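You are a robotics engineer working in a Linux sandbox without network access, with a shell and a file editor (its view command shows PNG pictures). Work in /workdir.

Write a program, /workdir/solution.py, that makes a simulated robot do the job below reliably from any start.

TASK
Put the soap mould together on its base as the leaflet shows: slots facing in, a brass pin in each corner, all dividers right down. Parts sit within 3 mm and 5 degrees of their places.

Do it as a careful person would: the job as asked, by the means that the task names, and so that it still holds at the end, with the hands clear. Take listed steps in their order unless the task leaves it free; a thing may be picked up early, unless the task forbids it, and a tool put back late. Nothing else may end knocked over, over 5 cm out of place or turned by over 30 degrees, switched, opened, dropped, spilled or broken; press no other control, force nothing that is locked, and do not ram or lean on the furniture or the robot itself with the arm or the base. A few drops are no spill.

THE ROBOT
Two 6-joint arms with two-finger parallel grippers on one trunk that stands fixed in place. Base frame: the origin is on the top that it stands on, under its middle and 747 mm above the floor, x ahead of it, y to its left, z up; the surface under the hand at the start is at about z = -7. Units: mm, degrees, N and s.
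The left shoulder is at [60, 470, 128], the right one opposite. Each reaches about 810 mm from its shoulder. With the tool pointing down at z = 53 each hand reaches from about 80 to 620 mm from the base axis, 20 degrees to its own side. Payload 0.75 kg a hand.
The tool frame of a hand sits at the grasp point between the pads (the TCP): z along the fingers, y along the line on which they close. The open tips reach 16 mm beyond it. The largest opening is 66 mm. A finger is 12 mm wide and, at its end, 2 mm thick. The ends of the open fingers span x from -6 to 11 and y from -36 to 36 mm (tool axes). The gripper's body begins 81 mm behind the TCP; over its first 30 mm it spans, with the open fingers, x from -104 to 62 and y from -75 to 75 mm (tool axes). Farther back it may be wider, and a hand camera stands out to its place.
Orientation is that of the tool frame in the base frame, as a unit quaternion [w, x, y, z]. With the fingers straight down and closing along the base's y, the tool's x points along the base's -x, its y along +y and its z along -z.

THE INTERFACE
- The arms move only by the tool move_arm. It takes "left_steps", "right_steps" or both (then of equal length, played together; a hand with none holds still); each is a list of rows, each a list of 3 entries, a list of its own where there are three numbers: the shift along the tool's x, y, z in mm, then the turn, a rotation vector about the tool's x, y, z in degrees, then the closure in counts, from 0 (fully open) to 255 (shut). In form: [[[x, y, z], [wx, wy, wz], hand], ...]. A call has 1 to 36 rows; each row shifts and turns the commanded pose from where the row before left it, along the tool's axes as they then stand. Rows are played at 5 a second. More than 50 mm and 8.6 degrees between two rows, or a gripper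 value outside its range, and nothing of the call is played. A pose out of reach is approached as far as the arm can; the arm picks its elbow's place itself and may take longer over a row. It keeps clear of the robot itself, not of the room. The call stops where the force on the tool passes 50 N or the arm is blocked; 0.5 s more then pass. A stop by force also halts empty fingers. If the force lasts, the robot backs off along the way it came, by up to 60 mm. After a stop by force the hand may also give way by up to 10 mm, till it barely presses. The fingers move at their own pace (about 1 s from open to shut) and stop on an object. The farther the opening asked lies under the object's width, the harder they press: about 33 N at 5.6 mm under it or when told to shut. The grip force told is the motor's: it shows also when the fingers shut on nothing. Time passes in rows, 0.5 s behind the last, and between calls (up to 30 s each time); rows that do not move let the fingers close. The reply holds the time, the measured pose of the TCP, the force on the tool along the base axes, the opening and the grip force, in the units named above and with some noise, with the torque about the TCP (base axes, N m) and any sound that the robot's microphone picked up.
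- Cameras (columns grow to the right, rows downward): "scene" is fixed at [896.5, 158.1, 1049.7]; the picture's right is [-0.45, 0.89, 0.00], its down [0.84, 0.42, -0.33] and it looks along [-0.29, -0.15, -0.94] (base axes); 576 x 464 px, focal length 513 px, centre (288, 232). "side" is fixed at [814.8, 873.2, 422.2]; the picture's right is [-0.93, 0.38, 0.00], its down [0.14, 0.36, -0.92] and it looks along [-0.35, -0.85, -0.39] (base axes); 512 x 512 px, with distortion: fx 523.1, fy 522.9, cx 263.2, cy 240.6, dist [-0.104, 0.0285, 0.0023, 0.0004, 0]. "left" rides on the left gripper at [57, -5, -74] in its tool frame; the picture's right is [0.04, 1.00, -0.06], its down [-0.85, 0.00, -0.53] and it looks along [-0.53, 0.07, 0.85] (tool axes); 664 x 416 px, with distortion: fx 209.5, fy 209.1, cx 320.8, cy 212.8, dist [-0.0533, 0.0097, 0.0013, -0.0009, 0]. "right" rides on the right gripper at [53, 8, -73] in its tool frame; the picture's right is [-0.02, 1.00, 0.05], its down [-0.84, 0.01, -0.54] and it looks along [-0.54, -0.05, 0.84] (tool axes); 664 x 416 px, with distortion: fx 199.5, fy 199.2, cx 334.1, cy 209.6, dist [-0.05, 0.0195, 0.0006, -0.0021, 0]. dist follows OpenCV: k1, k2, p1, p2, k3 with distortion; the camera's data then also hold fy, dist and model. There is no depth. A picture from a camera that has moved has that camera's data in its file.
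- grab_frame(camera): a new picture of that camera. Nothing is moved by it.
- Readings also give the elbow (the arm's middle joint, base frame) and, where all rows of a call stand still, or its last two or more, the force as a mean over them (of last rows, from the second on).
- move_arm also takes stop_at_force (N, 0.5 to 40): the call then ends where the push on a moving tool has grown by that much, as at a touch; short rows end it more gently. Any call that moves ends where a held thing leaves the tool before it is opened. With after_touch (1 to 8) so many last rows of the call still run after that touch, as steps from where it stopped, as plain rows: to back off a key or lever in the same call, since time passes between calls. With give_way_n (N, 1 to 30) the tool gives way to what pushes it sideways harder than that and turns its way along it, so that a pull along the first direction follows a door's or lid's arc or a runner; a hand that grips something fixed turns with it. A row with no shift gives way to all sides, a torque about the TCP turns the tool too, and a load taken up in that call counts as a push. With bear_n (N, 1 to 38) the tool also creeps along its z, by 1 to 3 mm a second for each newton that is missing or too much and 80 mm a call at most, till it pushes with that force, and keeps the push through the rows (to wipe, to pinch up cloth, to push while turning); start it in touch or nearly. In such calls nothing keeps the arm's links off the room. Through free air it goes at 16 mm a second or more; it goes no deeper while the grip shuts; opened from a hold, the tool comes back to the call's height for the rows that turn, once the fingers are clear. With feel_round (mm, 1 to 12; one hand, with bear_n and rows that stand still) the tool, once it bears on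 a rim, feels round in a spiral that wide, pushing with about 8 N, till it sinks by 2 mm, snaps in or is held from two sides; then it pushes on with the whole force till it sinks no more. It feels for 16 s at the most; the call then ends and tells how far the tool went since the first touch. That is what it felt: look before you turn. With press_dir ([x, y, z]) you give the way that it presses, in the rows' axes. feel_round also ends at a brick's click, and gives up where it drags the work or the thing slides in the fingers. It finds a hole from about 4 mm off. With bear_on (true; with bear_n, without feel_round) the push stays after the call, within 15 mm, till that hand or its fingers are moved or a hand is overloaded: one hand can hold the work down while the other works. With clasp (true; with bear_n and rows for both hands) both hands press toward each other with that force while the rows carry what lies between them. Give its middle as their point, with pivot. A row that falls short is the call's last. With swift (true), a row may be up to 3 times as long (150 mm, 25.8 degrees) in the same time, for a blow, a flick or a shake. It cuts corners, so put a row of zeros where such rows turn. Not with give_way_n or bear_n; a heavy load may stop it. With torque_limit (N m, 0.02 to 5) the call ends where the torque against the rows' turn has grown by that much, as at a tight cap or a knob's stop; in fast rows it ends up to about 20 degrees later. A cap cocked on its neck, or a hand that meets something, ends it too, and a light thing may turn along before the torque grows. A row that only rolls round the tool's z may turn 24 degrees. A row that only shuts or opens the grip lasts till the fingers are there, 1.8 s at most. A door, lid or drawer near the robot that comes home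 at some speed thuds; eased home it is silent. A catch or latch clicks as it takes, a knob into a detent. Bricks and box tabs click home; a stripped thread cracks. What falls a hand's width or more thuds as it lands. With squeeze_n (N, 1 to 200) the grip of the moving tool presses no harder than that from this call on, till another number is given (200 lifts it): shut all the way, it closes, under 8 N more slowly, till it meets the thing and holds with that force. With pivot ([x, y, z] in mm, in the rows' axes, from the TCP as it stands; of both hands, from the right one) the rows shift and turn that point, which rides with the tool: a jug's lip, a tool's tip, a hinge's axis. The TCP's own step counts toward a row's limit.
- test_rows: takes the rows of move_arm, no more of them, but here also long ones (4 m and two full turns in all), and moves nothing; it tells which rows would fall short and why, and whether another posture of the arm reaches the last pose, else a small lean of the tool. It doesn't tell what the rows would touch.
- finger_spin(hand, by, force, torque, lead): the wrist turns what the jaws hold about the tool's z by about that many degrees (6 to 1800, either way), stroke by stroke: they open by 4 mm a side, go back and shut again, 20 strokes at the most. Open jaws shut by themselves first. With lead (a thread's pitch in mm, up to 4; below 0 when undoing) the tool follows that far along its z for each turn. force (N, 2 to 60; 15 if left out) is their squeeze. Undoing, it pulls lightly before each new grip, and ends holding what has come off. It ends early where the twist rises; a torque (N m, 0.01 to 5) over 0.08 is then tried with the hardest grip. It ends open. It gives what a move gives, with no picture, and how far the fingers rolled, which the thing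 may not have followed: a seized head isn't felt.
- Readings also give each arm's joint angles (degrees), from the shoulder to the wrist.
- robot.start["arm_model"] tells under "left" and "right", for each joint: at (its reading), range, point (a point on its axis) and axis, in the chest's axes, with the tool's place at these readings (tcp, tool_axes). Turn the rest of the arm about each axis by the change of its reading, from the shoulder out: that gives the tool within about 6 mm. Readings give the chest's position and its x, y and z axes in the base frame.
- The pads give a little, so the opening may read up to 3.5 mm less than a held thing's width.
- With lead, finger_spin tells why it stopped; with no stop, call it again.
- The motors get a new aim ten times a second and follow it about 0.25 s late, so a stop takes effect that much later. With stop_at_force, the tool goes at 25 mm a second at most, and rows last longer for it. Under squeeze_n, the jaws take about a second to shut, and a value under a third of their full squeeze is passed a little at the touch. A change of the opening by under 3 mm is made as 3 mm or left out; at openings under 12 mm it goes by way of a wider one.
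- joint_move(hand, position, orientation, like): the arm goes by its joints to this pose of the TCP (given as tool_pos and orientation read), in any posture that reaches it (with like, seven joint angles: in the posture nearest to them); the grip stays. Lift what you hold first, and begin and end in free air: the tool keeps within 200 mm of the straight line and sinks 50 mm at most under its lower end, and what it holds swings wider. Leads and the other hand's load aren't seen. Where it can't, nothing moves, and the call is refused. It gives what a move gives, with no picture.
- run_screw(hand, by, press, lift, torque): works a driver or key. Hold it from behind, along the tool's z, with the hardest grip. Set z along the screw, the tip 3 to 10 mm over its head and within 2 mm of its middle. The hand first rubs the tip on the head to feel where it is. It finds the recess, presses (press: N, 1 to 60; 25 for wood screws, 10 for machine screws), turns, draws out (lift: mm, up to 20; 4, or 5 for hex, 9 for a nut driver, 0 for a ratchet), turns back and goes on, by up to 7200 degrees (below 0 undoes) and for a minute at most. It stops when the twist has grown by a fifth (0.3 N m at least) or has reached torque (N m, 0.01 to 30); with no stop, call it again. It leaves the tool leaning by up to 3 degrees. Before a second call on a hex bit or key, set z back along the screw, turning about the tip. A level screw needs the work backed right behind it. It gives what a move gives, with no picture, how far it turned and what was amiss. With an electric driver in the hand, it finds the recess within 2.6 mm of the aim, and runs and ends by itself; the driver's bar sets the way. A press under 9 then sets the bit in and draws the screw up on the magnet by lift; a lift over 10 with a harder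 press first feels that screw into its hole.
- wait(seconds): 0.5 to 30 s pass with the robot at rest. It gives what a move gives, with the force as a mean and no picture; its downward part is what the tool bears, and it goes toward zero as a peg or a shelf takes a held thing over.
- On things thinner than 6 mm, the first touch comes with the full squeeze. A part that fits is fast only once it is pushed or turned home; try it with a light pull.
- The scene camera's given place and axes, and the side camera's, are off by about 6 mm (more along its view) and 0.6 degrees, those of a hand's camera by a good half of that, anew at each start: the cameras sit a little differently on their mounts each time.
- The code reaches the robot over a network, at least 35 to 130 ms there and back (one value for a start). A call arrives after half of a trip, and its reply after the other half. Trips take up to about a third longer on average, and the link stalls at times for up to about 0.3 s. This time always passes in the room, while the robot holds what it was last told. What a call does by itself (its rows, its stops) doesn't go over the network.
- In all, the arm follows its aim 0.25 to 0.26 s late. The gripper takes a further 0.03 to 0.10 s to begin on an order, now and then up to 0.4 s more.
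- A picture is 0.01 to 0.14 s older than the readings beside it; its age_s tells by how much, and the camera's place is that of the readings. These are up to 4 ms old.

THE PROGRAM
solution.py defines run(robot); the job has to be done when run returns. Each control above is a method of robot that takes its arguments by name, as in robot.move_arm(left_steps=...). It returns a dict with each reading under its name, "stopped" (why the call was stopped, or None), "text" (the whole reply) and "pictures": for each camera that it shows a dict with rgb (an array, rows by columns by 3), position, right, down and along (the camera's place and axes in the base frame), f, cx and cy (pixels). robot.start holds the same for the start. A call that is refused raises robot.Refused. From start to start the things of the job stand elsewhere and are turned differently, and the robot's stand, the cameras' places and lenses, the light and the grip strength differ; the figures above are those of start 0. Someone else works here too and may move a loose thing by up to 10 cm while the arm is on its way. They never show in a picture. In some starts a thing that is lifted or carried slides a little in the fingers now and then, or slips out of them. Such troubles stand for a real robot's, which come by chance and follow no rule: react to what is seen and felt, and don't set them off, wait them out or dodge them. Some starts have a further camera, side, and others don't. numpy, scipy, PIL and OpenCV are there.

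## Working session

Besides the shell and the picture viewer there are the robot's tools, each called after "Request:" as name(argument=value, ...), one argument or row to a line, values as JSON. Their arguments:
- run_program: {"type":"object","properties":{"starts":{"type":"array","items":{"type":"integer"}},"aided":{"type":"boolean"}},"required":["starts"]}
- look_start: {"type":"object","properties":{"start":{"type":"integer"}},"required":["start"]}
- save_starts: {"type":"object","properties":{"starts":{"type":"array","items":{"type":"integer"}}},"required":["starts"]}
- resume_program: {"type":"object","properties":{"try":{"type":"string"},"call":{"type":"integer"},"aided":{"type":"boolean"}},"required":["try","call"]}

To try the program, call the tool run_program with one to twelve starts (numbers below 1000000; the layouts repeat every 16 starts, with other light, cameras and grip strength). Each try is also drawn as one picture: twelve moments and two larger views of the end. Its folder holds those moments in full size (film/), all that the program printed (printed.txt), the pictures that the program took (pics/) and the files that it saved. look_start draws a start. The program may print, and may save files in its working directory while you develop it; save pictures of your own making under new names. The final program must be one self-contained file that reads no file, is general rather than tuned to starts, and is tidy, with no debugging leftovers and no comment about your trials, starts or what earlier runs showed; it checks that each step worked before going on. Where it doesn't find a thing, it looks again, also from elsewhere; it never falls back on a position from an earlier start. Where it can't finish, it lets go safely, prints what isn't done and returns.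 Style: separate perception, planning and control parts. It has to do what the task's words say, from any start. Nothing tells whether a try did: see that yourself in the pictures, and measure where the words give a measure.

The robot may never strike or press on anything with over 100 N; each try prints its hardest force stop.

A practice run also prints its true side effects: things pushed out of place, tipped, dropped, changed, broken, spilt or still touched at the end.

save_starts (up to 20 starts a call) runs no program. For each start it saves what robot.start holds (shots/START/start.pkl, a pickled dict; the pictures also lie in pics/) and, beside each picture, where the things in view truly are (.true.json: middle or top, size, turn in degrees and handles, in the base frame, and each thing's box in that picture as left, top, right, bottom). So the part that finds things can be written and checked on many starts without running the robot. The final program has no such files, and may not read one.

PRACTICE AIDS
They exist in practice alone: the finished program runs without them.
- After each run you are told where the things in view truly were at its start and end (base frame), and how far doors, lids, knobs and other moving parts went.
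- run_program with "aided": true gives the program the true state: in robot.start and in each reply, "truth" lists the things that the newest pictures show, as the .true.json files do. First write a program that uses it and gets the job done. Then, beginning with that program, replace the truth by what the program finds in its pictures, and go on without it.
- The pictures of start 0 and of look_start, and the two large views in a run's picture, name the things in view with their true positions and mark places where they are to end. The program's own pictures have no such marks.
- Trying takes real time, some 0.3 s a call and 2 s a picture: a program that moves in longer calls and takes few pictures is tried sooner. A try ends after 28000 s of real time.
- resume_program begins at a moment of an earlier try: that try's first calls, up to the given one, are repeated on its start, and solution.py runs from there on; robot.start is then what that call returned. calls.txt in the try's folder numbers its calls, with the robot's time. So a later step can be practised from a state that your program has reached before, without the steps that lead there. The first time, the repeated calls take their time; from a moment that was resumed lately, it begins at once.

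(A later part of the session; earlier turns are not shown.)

```bash
cd /workdir && cat src/e_finding.py src/f_world.py src/f_world2.py
```

```text
# ======================================================================================================
# Perception: finding things of unknown place
# ======================================================================================================

WORKSPACE = np.array([(60.0, -760.0), (860.0, 760.0)])
TONE_SPREAD = {WOOD: (0.35, 0.25, 0.35), WHITE: (0.35, 0.22, 0.22), BLUE: (0.55, 0.35, 0.3), PAPER: (0.55, 0.3, 0.2)}


@dataclass
class Posture:
    """How a kind of thing may rest: its poses over a level spot, and the plain face that then shows."""

    kind: str
    poses: np.ndarray
    face: np.ndarray
    material: int

    def probes(self):
        """Points just inside the face's edges, points just outside, and the edge that each is on."""
        inside, outside = [], []
        for a, b, c in zip(self.face, np.roll(self.face, -1, 0), np.roll(self.face, -2, 0)):
            count = int(np.clip(length(b - a) / 14, 2, 12))
            points = a + np.outer(np.arange(count) + 0.5, b - a) / count
            points = points[np.abs(points[:, 0]) > (26 if self.kind == CROSS_DIVIDER else -1)]
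            inside.append(points + unit(c - b) * min(4, length(c - b) / 2))
            outside.append(points - unit(c - b) * 4)
        return np.vstack(inside + outside), np.repeat(np.arange(4), [len(points) for points in inside])


def postures(kind, scale):
    """The usual posture of a kind first, then the one it falls into."""
    def rectangle(x, y, z):
        return np.array([(-x, -y, z), (x, -y, z), (x, y, z), (-x, y, z)]) * scale

    both_ways = turn('z', [0, 180])
    if kind == LEAFLET:
        sheet = apply(turn('x', LEAFLET_SLOPE), [(-210, 0, 0), (210, 0, 0), (210, 297, 0), (-210, 297, 0)])
        return [Posture(kind, both_ways[:1], sheet, PAPER)]
    if kind in THICKNESS:
        x, y, z, material = {BASE: (112.5, 65.5, LINER_TOP, WHITE), WALL_BOARD: (135, 115, 0, BLUE),
                             PIN_BOARD: (125, 95, 0, BLUE)}[kind]
        poses = shift(z=THICKNESS[kind] * scale) @ both_ways[:1 + (kind == PIN_BOARD)]
        return [Posture(kind, poses, rectangle(x, y, z + THICKNESS[kind]), material)]
    x, y, z = SLABS[kind]
    material = WOOD if kind in WALLS else WHITE
    flat = shift(z=y * scale) @ both_ways @ turn('x', 90) @ shift(z=-z / 2 * scale)
    return [Posture(kind, both_ways[:1], rectangle(x, y, z), material),
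            Posture(kind, flat, rectangle(x, z / 2, 2 * y), material)]


class Scan:
    """A picture together with what the known bodies hide and explain in it."""

    def __init__(self, view, bodies):
        self.view = view
        grid = np.mgrid[1:view.size[1]:3, 1:view.size[0]:3][::-1].transpose(1, 2, 0)
        depth, _, material, _ = cast(bodies, view.eye, view.rays(grid.reshape(-1, 2)))
        self.depth, material = (cv2.resize(np.float32(a).reshape(grid.shape[:2]), view.size.tolist(),
                                           interpolation=cv2.INTER_NEAREST) for a in (depth.clip(0, 9e3), material))
        near_wood, near_pin = (cv2.dilate(np.float32(material == m), np.ones((7, 7))) for m in (WOOD, BRASS))
        self.yellow = (palette_in(view, bodies)[TABLE, 0, 2] - view.tone[..., 2] - 0.25 * near_wood) * (1 - near_pin)

    def at(self, image, points):
        """An image's values at these points, and what this picture's word counts for there."""
        pixels, distance = self.view.project(points), length(points - self.view.eye)
        shown = self.view.sees(pixels) & (lookup(self.depth, pixels) > distance - 6)
        return lookup(image, pixels), shown * np.minimum(1, 1.3 * self.view.focal[0] / distance) ** 2


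def looks_like(tones, material):
    return np.exp(-((((tones - tone(PALETTE[material, 0])) / TONE_SPREAD[material]) ** 2).sum(-1) / 4) ** 2)


def face_merit(scans, posture, spots):
    """For each spot, how much the pictures look like the face's colour within an edge all round."""
    probes, edge = posture.probes()
    points = apply(spots, probes)
    total, seen = np.zeros((2, len(spots), len(edge)))
    for scan in scans:
        (inside, outside), (weight, _) = (np.split(a, 2, 1) for a in scan.at(scan.view.tone, points))
        step = length(inside - outside) if posture.material != WHITE else (inside - outside)[..., 0]
        total += weight * looks_like(inside, posture.material) * np.clip(step / 0.25, 0, 1) ** 2
        seen += weight
    merit = total / np.maximum(seen, 0.15)
    weakest = np.minimum(merit[:, edge == 0].mean(1), merit[:, edge == 2].mean(1))
    overall = total.sum(1) / np.maximum(seen, 0.15).sum(1)
    return (overall + weakest) / 2 if posture.kind in SLABS else overall


def face_edges(scan, posture, level):
    """The straight edges, laid on a level, that have the face's colour on their left."""
    ends = scan.view.on_level(scan.view.segments, level).reshape(-1, 2, 3)
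    ends = ends[((ends[..., :2] > WORKSPACE[0]) & (ends[..., :2] < WORKSPACE[1])).all((1, 2))]
    ends = np.vstack([ends, ends[:, ::-1]])
    tones, weight = scan.at(scan.view.tone, ends.mean(1) + 2.5 * np.cross(UP, unit(ends[:, 1] - ends[:, 0])))
    worth = looks_like(tones, posture.material) * np.sqrt(weight) * np.minimum(length(ends[:, 1] - ends[:, 0]), 50)
    return ends[np.argsort(-worth)[:min(100, np.sum(worth > 8))]]


def face_spots(scans, posture, level, count):
    """The likeliest spots for a face, grown from the straight edges in the pictures."""
    rng = np.random.default_rng(0)
    ends = np.vstack([face_edges(scan, posture, level + posture.face[0, 2]) for scan in scans])
    x, y, _ = (ends[:, 1] - ends[:, 0]).T
    spots = []
    for k in range(1 if posture.kind == LEAFLET or posture.kind in SLABS else 2):
        for share in (0, 0.5, 1):
            anchor = posture.face[k] + share * (posture.face[k + 1] - posture.face[k])
            spots.append(move(ends[:, 0] + share * (ends[:, 1] - ends[:, 0]))
                         @ turn('z', np.degrees(np.arctan2(y, x)) - 90 * k) @ move(-anchor))
    spots = np.concatenate(spots)
    if not len(spots):
        return []
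    spots = spots[distinct(spots, face_merit(scans, posture, spots), 5 * count + 10, 8)]
    for spread in ((30, 2, 1.5), (12, 3, 1.5), (5, 1.2, 0.8), (2, 0.6, 0.4)):
        x, y, yaw = (rng.normal(size=(50, 3)) * spread * (rng.random((50, 3)) < 0.6) * (np.arange(50) > 0)[:, None]).T
        trials = spots[:, None] @ shift(x, y) @ turn('z', yaw)
        merit = face_merit(scans, posture, trials.reshape(-1, 4, 4)).reshape(len(spots), -1)
        spots = trials[np.arange(len(spots)), merit.argmax(1)]
    return [(merit[k].max(), spots[k]) for k in distinct(spots, merit.max(1), count, 12)]


def distinct(spots, merit, count, gap):
    """The indices of the best spots that do not lie on one another."""
    merit, chosen = merit.copy(), []
    while len(chosen) < count and merit.max() >= 0:
        chosen.append(merit.argmax())
        relative = inverse(spots[chosen[-1]]) @ spots
        near = (np.abs(relative[:, :2, 3]) < (4 * gap, gap)).all(1)
        merit[near & (np.abs(wrap(heading(relative), 180)) < gap)] = -1
    return chosen


def rough_scale(views, table):
    """The size of the parts, going by the base's white liner."""
    scales, scans = np.arange(0.9, 1.11, 0.025), [Scan(view, []) for view in views]
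    merits = [sum(merit for merit, _ in face_spots(scans, postures(BASE, k)[0], table, 1)) for k in scales]
    return scales[np.argmax(merits)]


def pin_poses(scans, world, count):
    """The likeliest poses for pins: a yellow blob in all pictures, with a yellow streak from it."""
    grid = np.stack(np.meshgrid(*(np.arange(a, b, 4.0) for a, b in WORKSPACE.T), [0.0], indexing='ij'), -1)[:, :, 0]
    levels = world.table + world.scale * np.array([9, 21, 33, 45, 57, 69, 78, 87])
    total, seen = np.zeros((2, len(levels)) + grid.shape[:2], np.float32)
    for scan, (k, level) in itertools.product(scans, enumerate(levels)):
        yellow, weight = scan.at(scan.yellow, grid + level * UP)
        core = cv2.morphologyEx(yellow.clip(0), cv2.MORPH_OPEN, np.ones((3, 3)))
        blob = cv2.blur(cv2.morphologyEx(core, cv2.MORPH_TOPHAT, np.ones((9, 9))), (3, 3))
        total[k] += weight * np.tanh(blob / 0.35) ** 2
        seen[k] += weight
    merit, poses = total / (seen + 0.4), []
    for _ in range(count):
        k, i, j = np.unravel_index(merit.argmax(), merit.shape)
        merit[max(k - 2, 0):k + 3, max(i - 4, 0):i + 5, max(j - 4, 0):j + 5] = 0
        poses.append(pin_near(scans, world, grid[i, j] + levels[k] * UP))
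    return poses


def pin_near(scans, world, head):
    """The merit of a pin with its head near a point, and its poses: the best suited and the upright one."""
    rng = np.random.default_rng(0)
    heads, axes = np.tile(head, (600, 1)), unit(rng.normal(size=(600, 3)))
    behind = np.array([-4, 0, 4, 14, 22, 30, 38, 46, 56]) * world.scale
    across = np.where(behind < 5, [[-14], [-5], [5], [14]], [[-7], [-0.5], [0.5], [7]]) * world.scale
    for spread in (4.0, 3.0, 3.0, 2.0, 1.0, 0.5):
        line = heads[:, None] - behind[:, None] * axes[:, None]
        total, seen = np.zeros((2,) + line.shape[:2])
        for scan in scans:
            side = unit(np.cross(axes, heads - scan.view.eye))
            yellow, weight = scan.at(scan.yellow, line[:, None] + across[..., None] * side[:, None, None])
            ridge = yellow[:, 1:3].min(1) - np.maximum(yellow[:, ::3].max(1), -0.4 * (behind > 5))
            total += weight[:, 1:3].min(1) * np.tanh(np.maximum(ridge, 0) / 0.3) ** 2
            seen += weight[:, 1:3].min(1)
        merit = ((total + 0.08) / (seen + 0.3)).mean(1) * (line[:, -1, 2] > world.table - 2)
        best = np.repeat(np.argsort(-merit * (heads[:, 2] > world.table + 5))[:15], 20)
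        jitter = rng.normal(size=(2, 300, 3)) * spread * (np.arange(300) > 0)[:, None]
        heads, axes = heads[best] + jitter[0], unit(axes[best] + jitter[1] / 35)
    return merit.max(), move(heads[0]) @ [align(UP, axes[0]), np.eye(4)] @ shift(z=-HEAD_MIDDLE * world.scale)


def exposure(view, points, bodies):
    """The share of these points that a camera has in free sight."""
    depth = cast(bodies, view.eye, unit(points - view.eye))[0]
    return np.mean(view.sees(view.project(points)) & (depth > length(points - view.eye) - 4))


def best_views(views, bodies, body, count):
    """The views that show most of a body."""
    points = apply(body.pose, body.shape.edge_points[0][::12])
    sizes = [exposure(view, points, bodies) * view.focal[0] / length(body.centre - view.eye) for view in views]
    return [views[k] for k in np.argsort(sizes)[::-1][:count] if sizes[k] > 0.05]


def evidence(outlines, body):
    """How well the pictures bear out a body's edges, from 0 to 1; its weakest stretch counts extra."""
    support = np.concatenate([o.support()[o.of(body)] for o in outlines] + [[]])
    if len(support) < 8:
        return 0.0
    local = apply(inverse(body.pose), np.vstack([o.points[o.of(body)] for o in outlines]))
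    stretches = np.array_split(support[np.argsort(local[:, 2 if body.kind == PIN else 0])], 5)
    return 0.6 * support.mean() + 0.4 * min(stretch.mean() for stretch in stretches)


def examine(views, bodies, body):
    """Fits a newly found body to the pictures and gives the evidence for it."""
    views, bodies = best_views(views, bodies, body, 5), bodies + [body]
    tilt = 0.1 if body.kind in THICKNESS else 5
    freedom = Freedom(body, (4, 4, 1.5, tilt, tilt if body.kind == PIN else tilt / 5, 2))
    for widths in ((3, 2), (1.5, 1.0, 0.8)):
        outlines = [Outline(view, bodies, [body], spacing=2.5) for view in views]
        refine(outlines, [freedom], widths)
    return evidence(outlines, body)


def slot_side(views, bodies, wall):
    """How much more the wall's +y side shows dark slots than its other side does."""
    scale = wall.shape.high[2] / WALL_TOP
    x, k = combinations(SLOTS if wall.kind == LONG_WALL else [0], range(5))
    spots = np.c_[x, np.array([(8.3, 16), (8.3, 24), (8.3, 32), (8.3, 38), (6.2, 46.3)])[k]] * scale
    total, seen = np.zeros((2, 2))
    for view, (side, sign) in itertools.product(views, enumerate((1, -1))):
        points = apply(wall.pose, spots * (1, sign, 1) + np.outer((-9, 9, -1.5, 0, 1.5), (1, 0, 0))[:, None])
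        pixels, sight = view.project(points), (points - view.eye).reshape(-1, 3)
        free = (cast(bodies, view.eye, unit(sight))[0] > length(sight) - 0.3).reshape(5, -1)
        weight = (free & view.sees(pixels)).all(0) * np.minimum(length(pixels[1] - pixels[0]) / 18, 1) ** 2
        light = lookup(view.tone, pixels)[..., 0]
        total[side] += weight @ np.tanh((light[:2].min(0) - light[2:].min(0)) / 0.25).clip(0)
        seen[side] += weight.sum()
    return -np.diff((total + 0.3) / (seen + 1))[0]


def intrudes(body, bodies):
    """Whether a body lies where another one is known to be."""
    points = apply(body.pose, body.shape.edge_points[0][::10])
    for other in bodies:
        gaps = other.shape.distance(apply(inverse(other.pose), points))
        same_sort = (other.kind in THICKNESS) == (body.kind in THICKNESS)
        if np.mean(gaps < -4) > (0.5 if body.kind == PIN else 0.1) or (same_sort and np.mean(gaps < 2.5) > 0.3):
            return True
    return False


def find(kind, count, views, world, fallen=False):
    """Up to so many further things of a kind, which are added to the world."""
    scans = [Scan(view, world.bodies) for view in views]
    if kind == PIN:
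        guesses = [(1, [board.pose @ move(spot * world.scale)]) for board in world.of_kind(PIN_BOARD)
                   for spot in PIN_STOCK] + pin_poses(scans, world, 14)
    else:
        posture = postures(kind, world.scale)[fallen]
        levels = [0] if kind in THICKNESS else [0, THICKNESS[PIN_BOARD], THICKNESS[BASE] + LINER_TOP]
        guesses = [(merit, spot @ posture.poses) for level in levels
                   for merit, spot in face_spots(scans, posture, world.table + level * world.scale, 12)]
    found, failures = [], 0
    for merit, poses in sorted(guesses, key=lambda guess: -guess[0]):
        if len(found) == count or failures > 12 or merit < 0.12:
            break
        rivals = [Node(kind, pose, world.shapes[kind]) for pose in poses]
        rivals = [rival for rival in rivals if not intrudes(rival, world.bodies)]
        if rivals:
            scores = [examine(views, world.bodies, rival) for rival in rivals]
            body = rivals[int(np.argmax(scores))]
            if max(scores) > (0.25 if kind in THICKNESS else 0.33 if kind in WALLS else 0.42) and not intrudes(body, world.bodies):
                backward = kind in WALLS and slot_side(views, world.bodies + [body], body) < 0
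                found.append(world.add(kind, body.pose @ turn('z', 180 * backward)))
            else:
                failures += 1
    return found

# ======================================================================================================
# Perception: what is where
# ======================================================================================================


class Body(Node):
    """A thing on the table, with the tool poses at which picking it up has failed."""

    def __init__(self, kind, pose, shape):
        super().__init__(kind, pose, shape)
        self.failed_picks = []


class Seat:
    """The place of one part on the base."""

    def __init__(self, world, kind, place):
        self.world, self.kind, self.place = world, kind, place

    @property
    def local(self):
        return move(np.multiply(self.place[:3], self.world.scale)) @ turn('z', self.place[3])

    @property
    def pose(self):
        return self.world.base.pose @ self.local

    @property
    def ends(self):
        """Two points at the far ends of the part, in its frame."""
        half = SLABS[self.kind][0] if self.kind in SLABS else 0
        return np.array([(-half, 0, 20), (half, 0, 20 if half else PIN_TOP)]) * self.world.scale

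    def relative(self, body):
        """A part's pose in the seat's frame, leaving out the turns that make no difference."""
        pose = inverse(self.pose) @ body.pose
        period = 360 if self.kind in WALLS else 180 if self.kind in DIVIDERS else 0.01
        return pose @ turn('z', wrap(heading(pose), period) - heading(pose))

    def misfit(self, body):
        """How far a part's worse end is beside and above its place, and how far the part is turned."""
        pose = self.relative(body)
        offsets = apply(pose, self.ends) - self.ends
        return length(offsets[:, :2]).max(), offsets[:, 2].max(), length(to_twist(pose)[3:])

    @property
    def occupant(self):
        """The part that has entered this seat, whether it is right down or not."""
        for body in self.world.of_kind(self.kind):
            beside, above, turned = self.misfit(body)
            if body.parent in (None, self.world.base) and beside < 6 and above < ENTRY[self.kind] - 3 and turned < 10:
                return body
        return None

    def mating_pose(self):
        """The seat's pose, shifted along with the parts that guide into it."""
        guides = [seat for seat in self.world.seats if seat.kind == GUIDE[self.kind] and seat.occupant]
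        if not guides:
            return self.pose
        ends = self.ends * (1, 1, 0) + ENTRY[self.kind] * self.world.scale * UP
        moved = []
        for end in apply(self.pose, ends):
            guide = min(guides, key=lambda seat: length(seat.pose[:3, 3] - end))
            moved.append(apply(inverse(self.pose) @ guide.occupant.pose @ inverse(guide.pose), end))
        x, y, _ = moved[1] - moved[0]
        return self.pose @ shift(*np.mean(moved, 0)[:2]) @ turn('z', np.degrees(np.arctan2(y, x)))


class World:
    """All that is known about the things on the table."""

    def __init__(self):
        self.table, self.scale, self.shapes = -6.0, 1.0, make_shapes(1.0)
        self.bodies = []
        self.seats = [Seat(self, kind, place) for kind, places in SEATS.items() for place in places]

    def add(self, kind, pose):
        self.bodies.append(Body(kind, pose, self.shapes[kind]))
        return self.bodies[-1]

    def of_kind(self, *kinds):
        return [body for body in self.bodies if body.kind in kinds]

    @property
    def base(self):
        return self.of_kind(BASE)[0]

    @property
    def stands(self):
        return self.of_kind(BASE, WALL_BOARD, PIN_BOARD)

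    @property
    def mould(self):
        return [self.base] + [part for seat in self.seats if (part := seat.occupant)]

    def free_seats(self, kind):
        return [seat for seat in self.seats if seat.kind == kind and not seat.occupant]

    def missing(self, kind):
        return len(SEATS[kind]) - len(self.of_kind(kind))

    def loose(self, *kinds):
        mould = self.mould
        return [body for body in self.of_kind(*kinds) if body not in mould]

    def resize(self, scale):
        self.scale, self.shapes = scale, make_shapes(scale)
        for body in self.bodies:
            body.shape = self.shapes[body.kind]

ARM_SPREAD = np.array([1.8, 1.8, 1.8, 0.4, 0.4, 0.4])
GRIP_SPREAD = np.array([1.5, 0.4, 1.5, 1.0, 2.5, 0.7])
GUIDE_SPREAD = np.array([0.5, 0.5, 0.2, 0.7, 0.1, 0.2])


def on_table(body, shift_spread, turn_spread, tilt_spread=0.01):
    """The freedom of a thing that rests on something level."""
    rise_spread = 0.01 + 0.4 * tilt_spread
    return Freedom(body, (shift_spread, shift_spread, rise_spread, tilt_spread, tilt_spread, turn_spread),
                   move(body.centre))


def in_grip(arm, factor=1.0):
    return Freedom(arm.load, GRIP_SPREAD * factor, arm.tool.pose @ move(PAD))


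class Eyes:
    """Takes pictures and brings the world's model into line with them."""

    def __init__(self, robot, world, arms):
        self.robot, self.world, self.arms = robot, world, arms
        self.overhead = Node('camera', camera_pose(robot.start['pictures']['scene']))

    def picture(self, camera):
        return self.robot.grab_frame(camera=camera)['pictures'][camera]

    def scene(self):
        return View(self.picture('scene'), self.overhead)

    def of(self, arm):
        return HandView(self.picture(arm.side), arm)

    def outlines(self, views, wanted):
        return [Outline(view, self.world.bodies + [arm.tool for arm in self.arms if arm is not view.arm], wanted, 3)
                for view in views]

    def watch(self, arms, anchors, subject, others=(), arrived=False):
        """Places the hands by the anchors and fits the freedoms; gives the evidence for subject and anchors."""
        views = [self.of(arm) for arm in arms]
        roots = [Freedom(arm.root, ARM_SPREAD * (1 if arrived else 0.4), arm.tool.pose) for arm in arms]
        if arrived:
            for outline, root in zip(self.outlines(views, anchors), roots):
                search([outline], root, 16)
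                refine([outline], [root], (2, 1.5))
        search(self.outlines(views, [subject.node]), subject, 20)
        for widths in ((2.5, 1.8), (1.2, 0.9, 0.7)):
            outlines = self.outlines(views, anchors + [subject.node])
            refine(outlines, [subject, *roots, *others], widths)
        anchored = [o.support()[np.isin(o.owner, [o.bodies.index(body) for body in anchors])] for o in outlines]
        return evidence(outlines, subject.node), np.concatenate(anchored + [[0]]).mean()

    def register(self, view):
        """Places one picture's camera by the known things in it."""
        camera = Freedom(view.camera, ARM_SPREAD)
        refine([Outline(view, self.world.bodies, self.world.stands + self.world.of_kind(*SLABS))], [camera],
               (3, 2, 1.5, 1))

    def review(self, views):
        """Checks the known parts against new pictures, forgets those that are gone and looks for what is missing."""
        world = self.world
        for part in world.of_kind(*SEATS):
            rest = [body for body in world.bodies if body is not part]
            close = [view for view in best_views(views, rest, part, 5) if length(view.eye - part.centre) < 450]
            if close and examine(views, rest, part) < 0.36:
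                world.bodies.remove(part)
        self.find_missing(views)

    def find_missing(self, views):
        for fallen, kind in [*itertools.product((False, True), SLABS), (False, PIN)]:
            if self.world.missing(kind):
                find(kind, self.world.missing(kind), views, self.world, fallen)
```

```bash
cd /workdir && cat src/g_planning.py
```

```text
# ======================================================================================================
# Planning: reach, obstacles, routes and viewpoints
# ======================================================================================================

JOINT_RANGE = np.array([(-150, 150), (-90, 64), (33, 165), (-165, 165), (13, 120), (-168, 168)])


def strain(joints):
    """Zero for an easy posture, rising toward the joints' limits and infinite beyond them."""
    room = np.minimum(joints - JOINT_RANGE[:, 0], JOINT_RANGE[:, 1] - joints)
    return np.where((room < 0).any(-1), np.inf, (np.clip(1 - room / 12, 0, 1) ** 2).sum(-1))


def reach(arm, tools, lift):
    """The strain of working at these tool poses and of rising straight from them."""
    low, high = arm.linkage.joints(tools), arm.linkage.joints(shift(z=lift) @ tools)
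    return np.where(np.abs(high - low).max(-1) < 50, (strain(low) + strain(high)) / 2, np.inf)


@cache
def hand_points(width):
    """Points on a hand: dense ones on the fingers, sparse ones on the rest."""
    fingers = whole_fingers(width)
    fine, coarse = skin(fingers, 3.0), skin(fingers, 7.0)
    return np.vstack([fine[fine[:, 2] > -14], coarse[coarse[:, 2] <= -14]]), skin(palm_solids(), 16.0)


def arm_points(arm, joints):
    """Points under and beside the forearm and the upper arm."""
    places = np.stack([f[..., :3, 3] for f in arm.linkage.frames(joints)[1:4]], -2)
    line = np.concatenate(np.linspace(places[..., :2, :], places[..., 1:, :], 12)[3:], -2)
    return np.concatenate([line + (x, y, -35) for x, y in ((0, 0), (35, 0), (-35, 0), (0, 35), (0, -35))], -2)


def slices(corners, count):
    """A solid cut across into so many."""
    return [np.vstack(pair) for pair in itertools.pairwise(np.linspace(*np.split(corners, 2), count + 1))]


class Terrain:
    """How high the obstacles reach over each square millimetre of the table."""

    CORNER, SIZE = np.array([-50, -800]), np.array([950, 1600])

    def __init__(self, table, bodies):
        self.table = table
        self.maps = {0: np.full(self.SIZE[::-1], table, np.float32)}
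        solids = [piece for body in bodies for corners in body.shape.solids
                  for piece in slices(apply(body.pose, corners), 6 if body.kind == PIN else 1)]
        for corners in sorted(solids, key=lambda c: c[:, 2].max()):
            outline = cv2.convexHull(((corners[:, :2] - self.CORNER) * 16).astype(np.int32))
            cv2.fillConvexPoly(self.maps[0], outline, float(max(corners[:, 2].max(), table)), shift=4)

    def headroom(self, points, margin):
        """The least height of each set of points over the obstacles within a margin of them."""
        if margin not in self.maps:
            disc = cv2.getStructuringElement(cv2.MORPH_ELLIPSE, (2 * margin + 1, 2 * margin + 1))
            self.maps[margin] = cv2.dilate(self.maps[0], disc)
        cells = np.clip(points[..., :2] - self.CORNER + 0.5, 0, self.SIZE - 1).astype(int)
        return (points[..., 2] - self.maps[margin][cells[..., 1], cells[..., 0]]).min(-1)

    def crowding(self, tools, width, opening):
        """Zero where a hand has room to come down and shut, more where it is tight, infinite where not."""
        fingers, palm = (apply(tools, points) for points in hand_points(round(opening)))
        shut = apply(tools, fingertip_shape(round(width + 2)).corners)
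        touching = np.maximum(-self.headroom(fingers, 0), 0)
        blocked = (touching > 3.5) | (self.headroom(shut, 0) < -0.7) | (self.headroom(palm, 7) < 4)
        tight = (touching / 4 + sum(0.4 * (self.headroom(fingers, margin) < -2) for margin in (1, 2, 4))
                 + 0.5 * (self.headroom(palm, 15) < 12))
        return np.where(blocked, np.inf, tight)


def surroundings(world, *ignored):
    return Terrain(world.table, [body for body in world.bodies if body not in ignored])


def swept_points(arm, joints):
    """Points on the arm, its hand and what it holds."""
    points = [p[::3] for p in hand_points(FULL_OPENING)] + [hand_points(0)[0][::9]]
    if arm.load is not None:
        points.append(apply(arm.load.local, arm.load.shape.edge_points[0][::8]))
    return np.concatenate([apply(arm.linkage.tool(joints), np.vstack(points)), arm_points(arm, joints)], -2)


def raised(arm, joints, level):
    """The posture with hand and load above a level, drawn in as far as the arm's length requires."""
    tool = shift(z=max(0, level - swept_points(arm, joints)[:, 2].min())) @ arm.linkage.tool(joints)
    wrist = arm.linkage.wrist(tool)
    excess = max(0, length(wrist[:2]) - np.sqrt(max(595 ** 2 - wrist[2] ** 2, 0)))
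    found = arm.linkage.joints(shift(*(-excess * unit(wrist[:2]))) @ tool)
    return np.clip(joints + np.clip(wrap(found - joints), -50, 50), *JOINT_RANGE.T)


def balls(arm, joints):
    """Centres and radii of balls that cover an arm and its hand."""
    frames = arm.linkage.frames(joints)
    forearm = np.moveaxis(np.linspace(frames[2][..., :3, 3], frames[3][..., :3, 3], 7), 0, -2)
    return np.concatenate([apply(frames[5], HAND_BALLS[:, :3]), forearm], -2), np.r_[HAND_BALLS[:, 3], [42] * 7]


def loaded_balls(arm, joints):
    """Balls that also cover what the hand holds."""
    centres, radii = balls(arm, joints)
    if arm.load is None:
        return centres, radii
    load = apply(arm.linkage.tool(joints) @ arm.load.local, arm.load.shape.edge_points[0][::12])
    return np.concatenate([centres, load], -2), np.r_[radii, [4] * load.shape[-2]]


def gap(first, second):
    """The least distance between two sets of balls."""
    (a, r), (b, s) = first, second
    return (length(a[..., :, None, :] - b[..., None, :, :]) - r[:, None] - s).min((-1, -2))


def route(arm, goal, terrain, other):
    """Postures that lead to a tool pose, over all obstacles and past the other arm's balls; and the room left."""
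    start, end = arm.joints, arm.linkage.joints(goal)
    best, most = None, -np.inf
    for level in (0, 120, 160, 200, 250, 310):
        a, b = (raised(arm, joints, terrain.table + level) for joints in (start, end))
        across = np.linspace(a, b, 40)
        whole = np.vstack([np.linspace(start, a, 6), across, np.linspace(b, end, 6)])
        room = min(terrain.headroom(swept_points(arm, across), 15).min(),
                   gap(loaded_balls(arm, whole), other).min() + 5)
        if room > most + 3:
            best, most = [a, b, end], room
        if room > min(25, 5 + np.abs(end - start).max()):
            break
    return best, most


def parked(arm):
    return move(arm.linkage.shoulder) @ turn('z', 35 * arm.outward) @ shift(260, 0, 70) @ POINTING_DOWN


def viewpoints(arm, target, terrain, distances, slants, dip=22):
    """Tool poses, well clear of everything, whose camera sees a target above the fingertips."""
    distance, slant, bearing, roll = combinations(distances, slants, np.arange(0, 360, 20), np.arange(0, 360, 30))
    cameras = (move(target) @ turn('z', bearing) @ turn('y', slant) @ shift(z=distance) @ turn('z', roll)
               @ POINTING_DOWN @ turn('x', -dip))
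    tools = cameras @ inverse(arm.mount)
    joints = arm.linkage.joints(tools)
    easy = strain(joints) < 0.6
    tools, joints = tools[easy], joints[easy]
    return tools[terrain.headroom(swept_points(arm, joints), 25) > 22]


def varied(arm, tools, traits, count):
    """So many of these poses, as unlike in their traits as can be, in a short tour."""
    chosen = [int(length(traits - np.median(traits, 0)).argmin())] if len(tools) else []
    while len(chosen) < min(count, len(tools)):
        chosen.append(int(length(traits[:, None] - traits[chosen]).min(1).argmax()))
    return sorted(tools[chosen], key=lambda tool: arm.linkage.joints(tool)[5] * np.sign(1e-3 - arm.joints[5]))


def calibration_poses(arm, target, terrain, count):
    """Views of a target in postures that differ in every joint."""
    for distance, slants in ((235, (0, 15, 30, 42)), (320, (15, 30, 42, 52))):
        tools = viewpoints(arm, target, terrain, [distance], slants)
        if len(tools) > 6 * count:
            break
    return varied(arm, tools, arm.linkage.joints(tools) * (2, 2, 1.5, 1, 1.5, 0.5), count)


def search_poses(arm, target, terrain, count):
    """Views of a target from several sides, as steep as the arm's reach allows."""
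    for distance, slants in ((220, (0, 12, 24)), (240, (12, 24, 36)), (300, (24, 36, 48)), (400, (36, 48, 58))):
        tools = viewpoints(arm, target, terrain, [distance], slants)
        if len(tools) > 12 * count:
            break
    return varied(arm, tools, np.hstack([(tools @ arm.mount)[:, :3, 3], 20 * tools[:, :3, 1]]), count)


def lookouts(watcher, worker, seat, terrain):
    """Poses, the best first, from which one hand can watch the other put its part into a seat."""
    part = worker.load
    over = seat.pose @ shift(z=ENTRY[part.kind])
    target = apply(over, (0, 0, 12))
    tools = viewpoints(watcher, target, terrain, (150, 190, 240, 300, 380), (30, 42, 54, 66), 14)
    joints, eyes = watcher.linkage.joints(tools), (tools @ watcher.mount)[:, :3, 3]
    working = [loaded_balls(worker, worker.linkage.joints(pose @ inverse(part.local)))
               for pose in (over, seat.pose, over @ shift(z=35))]
    room = np.min([gap(balls(watcher, joints), other) for other in working], 0)
    centres, radii = (a[:len(HAND_BALLS) + 7] for a in working[0])
    sight = apply(over, seat.ends * (1, 1, 0)) - eyes[:, None]
    offsets = centres - eyes[:, None, None]
    along = np.minimum(np.sum(offsets * unit(sight)[:, :, None], -1), length(sight)[..., None])
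    hidden = (length(offsets - along[..., None] * unit(sight)[:, :, None]) < radii + 8).any(-1).mean(-1)
    askew = wrap(angle_between((eyes - target)[:, :2], worker.tool.pose[:2, 1]), 180)
    costs = (length(eyes - target) / 110 + (askew / 50) ** 2 + ((angle_between(eyes - target, UP) - 55) / 30) ** 2
             + 3 * hidden + strain(joints) + np.abs(joints[:, 5] - watcher.joints[5]) / 400)
    return [tools[k] for k in np.argsort(costs) if room[k] > 35]
```

```bash
cd /workdir && cat src/g_planning2.py
```

```text
# ======================================================================================================
# Planning: which hand takes which part how, and where it changes hands
# ======================================================================================================

HANDOVER_COST = 1.6
BACK_OFF = 60.0
SLACK = dict.fromkeys(SLABS, 14.0) | {PIN: 8.0}


def pinch(x, z, lean, flip, shallow=0.0):
    """The tool's pose in a part's frame, with the pads on its two faces at x and z."""
    return shift(x, 0, z) @ turn('y', lean) @ turn('z', flip) @ POINTING_DOWN @ move(-PAD - shallow * UP)


def symmetries(kind):
    return turn('z', np.arange(0, 360, 10) if kind == PIN else [0, 180] if kind in DIVIDERS else [0])


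def opening_for(width, slack):
    return np.minimum(width + slack, FULL_OPENING)


def backed_off(grasps, distance=BACK_OFF):
    """Grasp poses drawn back from the part, along the fingers and somewhat more across the part."""
    return move(-distance * unit(grasps[..., :3, 2] * (0.5, 1, 1))) @ grasps


@dataclass
class Grasps:
    """Ways to hold a part: tool poses in its frame, widths, costs, and extra costs for seating it so."""

    poses: np.ndarray
    widths: np.ndarray
    costs: np.ndarray
    seating: np.ndarray

    def __getitem__(self, index):
        return Grasps(self.poses[index], self.widths[index], self.costs[index], self.seating[index])

    def clash(self, other):
        """For each pair of grasps, the cost of two hands having them at once."""
        mine, theirs = (apply(g.poses, HAND_BALLS[:, :3]).astype(np.float32) for g in (self, other))
        room = np.array([gap((hand, HAND_BALLS[:, 3]), (theirs, HAND_BALLS[:, 3])) for hand in mine])
        return np.where(room < 14, np.inf, np.clip(1 - room / 40, 0, 1))


def grasp_families(kind, scale):
    """Groups of grasps: poses, the width, the cost and the cost of seating."""
    def sweep(low, high, step=10):
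        leans = np.arange(low, high + 1, step)
        return combinations(np.unique(np.r_[leans, -leans]), (0, 180))

    if kind == PIN:
        lean, flip = sweep(0, 120)
        blind = (lean * np.where(flip, -1, 1) > 10) & (np.abs(lean) < 55)
        for shallow in (0, 3):
            yield (pinch(0, HEAD_MIDDLE * scale, lean, flip, shallow), 2 * HEAD_RADIUS * scale, 0.2 * shallow,
                   (lean / 70) ** 2 + 0.4 * blind)
            for z in (14, 28, 42):
                yield pinch(0, z * scale, *sweep(60, 165, 15), shallow + 0.5), 5.6 * scale, 0.2 + 0.1 * shallow, np.inf
        return
    _, half, top = np.multiply(SLABS[kind], scale)
    spots = {LONG_WALL: [(0, 31, 0), (45, 31, 0.6)], SHORT_WALL: [(13, 31, 0), (42, 31, 0.5)],
             LONG_DIVIDER: [(0, 29, 0), (45, 29, 0.4), (88, 29, 1.3)],
             CROSS_DIVIDER: [(0, 48, 0), (38, 31, 0.6)]}[kind]
    lean, flip = sweep(0, 60)
    for x, z, cost in sorted({(k * x * scale, z * scale, cost) for x, z, cost in spots for k in (1, -1)}):
        yield pinch(x, z, lean, flip), 2 * half, cost, (lean / 70) ** 2
        for roll in (90, -90):
            edgewise = pinch(x, 0, *sweep(0, 30, 30), shallow=max(0, 7 - half))
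            yield shift(z=top / 2) @ turn('x', roll) @ edgewise, top, 1 + cost, np.inf


def all_grasps(kind, world):
    """The grasps in which the hand touches the part with its pads alone."""
    rows = [(poses, *(np.broadcast_to(value, len(poses)) for value in rest))
            for poses, *rest in grasp_families(kind, world.scale)]
    grasps = Grasps(*(np.concatenate(column) for column in zip(*rows)))
    room = np.array([[world.shapes[kind].distance(apply(pose, points)).min() for points in hand_points(round(w + 5))]
                     for pose, w in zip(grasps.poses, grasps.widths)])
    return grasps[(room > (1, 8)).all(1)]


def approach_costs(arm, tools, widths, slack, terrain, lift):
    """The cost of coming straight down to each of these tool poses, with the fingers so much wider."""
    costs = reach(arm, tools, lift) + np.where(tools[..., 2, 2] < -0.25, 0, np.inf)
    for width in np.unique(widths):
        chosen = np.isfinite(costs) & (widths == width)
        costs[chosen] += terrain.crowding(tools[chosen], width, opening_for(width, slack))
    return costs


class Transfers:
    """The ways in which one kind of part can get from where it lies into its seats."""

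    def __init__(self, kind, world, arms):
        self.kind, self.world, self.arms = kind, world, arms
        self.grasps, self.turns = all_grasps(kind, world), symmetries(kind)
        self.lift = ENTRY[kind] * world.scale + 14
        x, z, yaw, pitch, roll = combinations((390, 450), (170, 220), np.arange(0, 360, 20),
                                              (-70, -35, 0, 35, 70), (-90, -45, 0, 45, 90))
        self.meetings = (shift(x, 0, world.table + z) @ turn('z', yaw) @ turn('y', pitch) @ turn('x', roll)
                         @ move(-world.shapes[kind].centre))
        self.meeting_costs = z / 1000 + (kind != PIN) * ((pitch / 100) ** 2 + (roll / 150) ** 2)
        self.skyline = Terrain(world.table + 95, world.of_kind(LEAFLET))
        self.offers = [self.offer_costs(arm, self.grasps) for arm in arms]
        chances = np.exp(-10 * self.offers[0]).T @ np.exp(-10 * self.offers[1])
        with np.errstate(divide='ignore'):
            passing = HANDOVER_COST + self.grasps.clash(self.grasps) - np.minimum(np.log(chances) / 10, 0)
        self.passing = [passing, passing.T]

    def offer_costs(self, arm, grasps):
        """For each meeting place and grasp, the cost of a hand being there and backing off."""
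        tools = self.meetings[:, None] @ grasps.poses
        near, far = (arm.linkage.joints(t) for t in (tools, self.meetings[:, None] @ backed_off(grasps.poses)))
        costs = strain(near) + strain(far) + np.where(np.abs(near - far).max(-1) < 30, 0, np.inf)
        easy = np.isfinite(costs)
        centres, radii = balls(arm, near[easy])
        costs[easy] += np.where(self.skyline.headroom(centres - np.outer(radii, UP), 45) > 10, 0, np.inf)
        return costs + self.meeting_costs[:, None] / 2

    def pick_costs(self, arm, part, terrain):
        """For each of the part's symmetries and each grasp, the cost of picking it up."""
        tools = part.pose @ self.turns[:, None] @ self.grasps.poses
        slant = angle_between(tools[..., :3, 2], -UP)
        askew = np.abs(90 - angle_between(tools[..., :3, 1], UP))
        costs = approach_costs(arm, tools, self.grasps.widths, SLACK[self.kind], terrain, 35)
        return costs + self.grasps.costs + (slant / 80) ** 2 + (askew / 35) ** 2

    def seat_costs(self, arm, grasps, seats, terrain):
        """For each seat, symmetry and grasp, the cost of putting the part in."""
        tools = np.array([seat.pose for seat in seats])[:, None, None] @ self.turns[:, None] @ grasps.poses
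        able = np.isfinite(grasps.seating)
        costs = np.full(tools.shape[:3], np.inf)
        costs[..., able] = approach_costs(arm, tools[:, :, able], grasps.widths[able], 8, terrain, self.lift)
        return 1.5 * costs + grasps.seating

    def to_go(self, final):
        """For each hand and grasp, the least cost up to the end, by way of up to three handovers."""
        costs = final
        for _ in range(3):
            costs = [np.minimum(final[k], (self.passing[k] + self.grasps.costs + costs[1 - k]).min(1)) for k in (0, 1)]
        return costs

    def to_hold(self, part, terrain):
        """For each hand and grasp, the least cost of coming to hold a part so."""
        picked = costs = [self.pick_costs(arm, part, terrain).min(0) for arm in self.arms]
        for _ in range(2):
            costs = [np.minimum(picked[k], (self.passing[k] + costs[1 - k]).min(1) + self.grasps.costs) for k in (0, 1)]
        return costs

    def remaining(self, seats):
        terrain = surroundings(self.world, *[arm.load for arm in self.arms], *[seat.occupant for seat in seats])
        return self.to_go([self.seat_costs(arm, self.grasps, seats, terrain).min((0, 1)) for arm in self.arms]), terrain

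    def best_pick(self, parts, seats, ignored=()):
        """The cheapest way to pick up one of these parts for one of these seats, or for putting it down again."""
        onward = self.remaining(seats)[0] if seats else [self.grasps.seating] * 2
        options = []
        for part in parts:
            terrain = surroundings(self.world, part, *ignored)
            for arm, rest in zip(self.arms, onward):
                costs = self.pick_costs(arm, part, terrain) + rest
                for failed in part.failed_picks:
                    tools = part.pose @ self.turns[:, None] @ self.grasps.poses
                    costs += 1.5 * np.exp(-length((tools - failed)[..., :3, :] / (0.5, 0.5, 0.5, 10)).sum(-1) / 2)
                k, g = np.unravel_index(costs.argmin(), costs.shape)
                options.append(Pick(costs[k, g], arm, part, self.turns[k], self.grasps[g]))
        return min(options, key=lambda option: option.cost)

    def next_move(self, arm, seats):
        """What to do with the part in a hand: seat it, or pass it to the other hand."""
        other = 1 - self.arms.index(arm)
        held = replace(arm.grasp, poses=inverse(arm.load.local))[None]
        onward, terrain = self.remaining(seats)
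        direct = self.seat_costs(arm, held, seats, terrain)[..., 0]
        passing = (self.offer_costs(arm, held) + self.offers[other] + held.clash(self.grasps)
                   + HANDOVER_COST + self.grasps.costs + onward[other])
        for index in np.argsort(passing, axis=None)[:60]:
            m, g = np.unravel_index(index, passing.shape)
            if passing[m, g] >= direct.min():
                break
            taker, grasp = self.arms[other], self.grasps[g]
            giving = arm.linkage.joints(self.meetings[m] @ held.poses[0])
            taking = taker.linkage.joints(self.meetings[m] @ grasp.poses)
            waiting = self.meetings[m] @ backed_off(grasp.poses)
            if (gap(balls(arm, giving), balls(taker, taking)) > 13
                    and route(taker, waiting, terrain, loaded_balls(arm, giving))[1] > 15):
                return Handover(arm, taker, self.meetings[m], grasp)
        s, k = np.unravel_index(direct.argmin(), direct.shape)
        return Seating(arm, seats[s], self.turns[k]) if np.isfinite(direct[s, k]) else None


Pick = namedtuple('Pick', 'cost arm part turn grasp')
Handover = namedtuple('Handover', 'giver taker meeting grasp')
Seating = namedtuple('Seating', 'arm seat turn')


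def free_spot(arm, world, shoulders):
    """A clear place on the table, between the things and the robot, for standing the held part on."""
    part, terrain = arm.load, surroundings(world, arm.load)
    x, y, yaw = combinations(np.arange(150, 700, 15), np.arange(-650, 650, 15), np.arange(0, 360, 30))
    poses = shift(x, y, world.table) @ turn('z', yaw)
    feet = apply(poses, np.linspace(part.shape.low, part.shape.high, 9) * (1, 0, 0) + UP)
    known = np.vstack([apply(body.pose, body.shape.corners) for body in world.stands] + shoulders)
    planes = ConvexHull(known[:, :2]).equations
    outside = (feet[..., :2] @ planes[:, :2].T + planes[:, 2]).max((1, 2))
    from_robot = np.min([length(feet - foot * (1, 1, 0)).min(1) for foot in shoulders + [np.zeros(3)]], 0)
    clear = (outside < 45) & (from_robot > 170) & (terrain.headroom(feet, 25) > 0)
    poses, feet, outside = poses[clear], feet[clear], outside[clear]
    widths = np.full(len(poses), arm.grasp.widths)
    costs = approach_costs(arm, poses @ inverse(part.local), widths, 14, terrain, 50)
    costs += outside.clip(0) / 100 + sum(0.4 * (terrain.headroom(feet, margin) < 0) for margin in (40, 55))
    for pin in world.loose(PIN):
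        costs += np.clip(2 - length(feet - pin.centre).min(1) / 60, 0, 2)
    return poses[costs.argmin()] if np.isfinite(costs).any() else None


# ======================================================================================================
# Planning: drawing the base into reach
# ======================================================================================================


class BaseMover:
    """Finds the pose, close to the base's own, in which the seats are easiest to reach, and drags toward it."""

    MOST_SHIFT, MOST_TURN, GYRATION = 40.0, 22.0, 120.0

    def __init__(self, world, arms, transfers):
        self.world, self.arms, self.home = world, arms, world.base.pose
        self.terrain = surroundings(world, world.base)
        edges = world.base.shape.edge_points[0]
        self.footprint = edges[edges[:, 2] < -25][::3]
        self.options, built = [], [world.base]
        for transfer in transfers:
            seats = world.free_seats(transfer.kind)
            self.options += [self.seat_options(transfer, seat, holding, Terrain(world.table, built))
                             for holding in [self.holding_costs(transfer)] for seat in seats]
            built += [Node(seat.kind, seat.pose, world.shapes[seat.kind]) for seat in seats]
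        self.target = self.best_pose()

    def holding_costs(self, transfer):
        parts = self.world.of_kind(transfer.kind)
        costs = [transfer.to_hold(part, surroundings(self.world, *parts)) for part in parts]
        return np.min(costs + [np.full((2, len(transfer.grasps.poses)), 6)], 0)

    @staticmethod
    def seat_options(transfer, seat, holding, terrain):
        """The tool poses, in the base's frame, that fill a seat, their costs for each arm, and the lift."""
        able = np.isfinite(transfer.grasps.seating)
        grasps, turns = transfer.grasps[able], transfer.turns[::3 if seat.kind == PIN else 1]
        tools = seat.local @ turns[:, None] @ grasps.poses
        crowding = terrain.crowding(seat.world.base.pose @ tools, grasps.widths[0], grasps.widths[0] + 8)
        costs = 1.5 * crowding + grasps.seating + holding[:, None, able]
        return tools[np.isfinite(crowding)], costs[:, np.isfinite(crowding)], transfer.lift

    def costs(self, poses):
        """For each pose of the base, the cost of filling all seats."""
        total = np.zeros(len(poses))
        for tools, costs, lift in self.options:
            each = [(1.5 * reach(arm, poses[:, None] @ tools, lift) + cost).min(1, initial=25)
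                    for arm, cost in zip(self.arms, costs)]
            total += np.minimum(*each)
        return total

    def distance(self, poses, pose):
        turned = np.radians(wrap(heading(poses) - heading(pose)))
        return np.hypot(length((poses - pose)[..., :2, 3]), self.GYRATION * turned)

    def excess(self, poses):
        """How much of the allowed shift or turn is used up."""
        return np.maximum(length((poses - self.home)[..., :2, 3]) / self.MOST_SHIFT,
                          np.abs(wrap(heading(poses) - heading(self.home))) / self.MOST_TURN)

    def clear(self, poses, margin):
        return self.terrain.headroom(apply(poses, self.footprint), margin) > 0

    def best_pose(self):
        steps = np.linspace(-0.97, 0.97, 9)
        x, y, yaw = combinations(steps * self.MOST_SHIFT, steps * self.MOST_SHIFT, steps * self.MOST_TURN)
        poses = shift(x, y) @ self.home @ turn('z', yaw)
        poses = poses[(self.excess(poses) <= 1) & (x <= 10) & (self.clear(poses, 8) | (self.excess(poses) < 0.01))]
        nearness = np.exp(-(self.distance(poses[:, None], poses) / 11) ** 2)
        return poses[(nearness @ self.costs(poses) / nearness.sum(1) + self.distance(poses, self.home) / 60).argmin()]

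    def good_enough(self):
        now, best = self.costs(np.array([self.world.base.pose, self.target]))
        return self.excess(self.world.base.pose) < 1.13 and now < best + 2.5

    def drags(self, grasps, pulls):
        """The poses that the base runs through when a point of it is pulled along a straight line."""
        poses = [np.broadcast_to(self.world.base.pose, grasps.shape)]
        for _ in range(5):
            lever = np.cross(UP, (poses[-1] @ grasps - poses[-1])[:, :3, 3])
            swing = np.sum(lever * pulls / 5, 1) / (self.GYRATION ** 2 + length(lever) ** 2)
            poses.append(move(pulls / 5 - lever * swing[:, None]) @ poses[-1] @ turn('z', np.degrees(swing)))
        return np.stack(poses[1:], 1)

    def next_drag(self):
        """The arm, its grasp on the rim and the base's poses for the drag that comes closest to the target."""
        base, scale = self.world.base.pose, self.world.scale
        side, along, lean, flip = combinations(range(4), np.linspace(-1, 1, 9), (-35, -20, 0, 20, 35), (0, 180))
        grasps = (turn('z', 90 * side) @ shift(0, np.where(side % 2, 135.5, 88.5) * scale)
                  @ pinch(along * np.where(side % 2, 66, 115) * scale, 7 + np.abs(lean) / 25, lean, flip))
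        best, least = None, self.distance(base, self.target) - 2
        for arm in self.arms:
            costs = 8 * approach_costs(arm, base @ grasps, np.full(len(grasps), 11), 11, self.terrain, 30)
            g, x, y = combinations(np.flatnonzero(np.isfinite(costs)), *[np.arange(-15, 16, 7.5)] * 2)
            paths = self.drags(grasps[g], (self.target @ grasps[g] - base @ grasps[g])[:, :3, 3] * (1, 1, 0)
                               + np.c_[x, y, 0 * x])
            ends = paths[:, -1]
            costs = (costs[g] + np.abs(lean[g]) / 12 + 8 * reach(arm, ends @ grasps[g], 30)
                     + self.distance(ends, self.target) + 60 * np.maximum(self.excess(ends) - 1, 0)
                     + 3 * np.sum(~self.clear(paths, 2), 1))
            if costs.min(initial=np.inf) < least:
                least, best = costs.min(), (arm, grasps[g[costs.argmin()]], paths[costs.argmin()])
        return best
```

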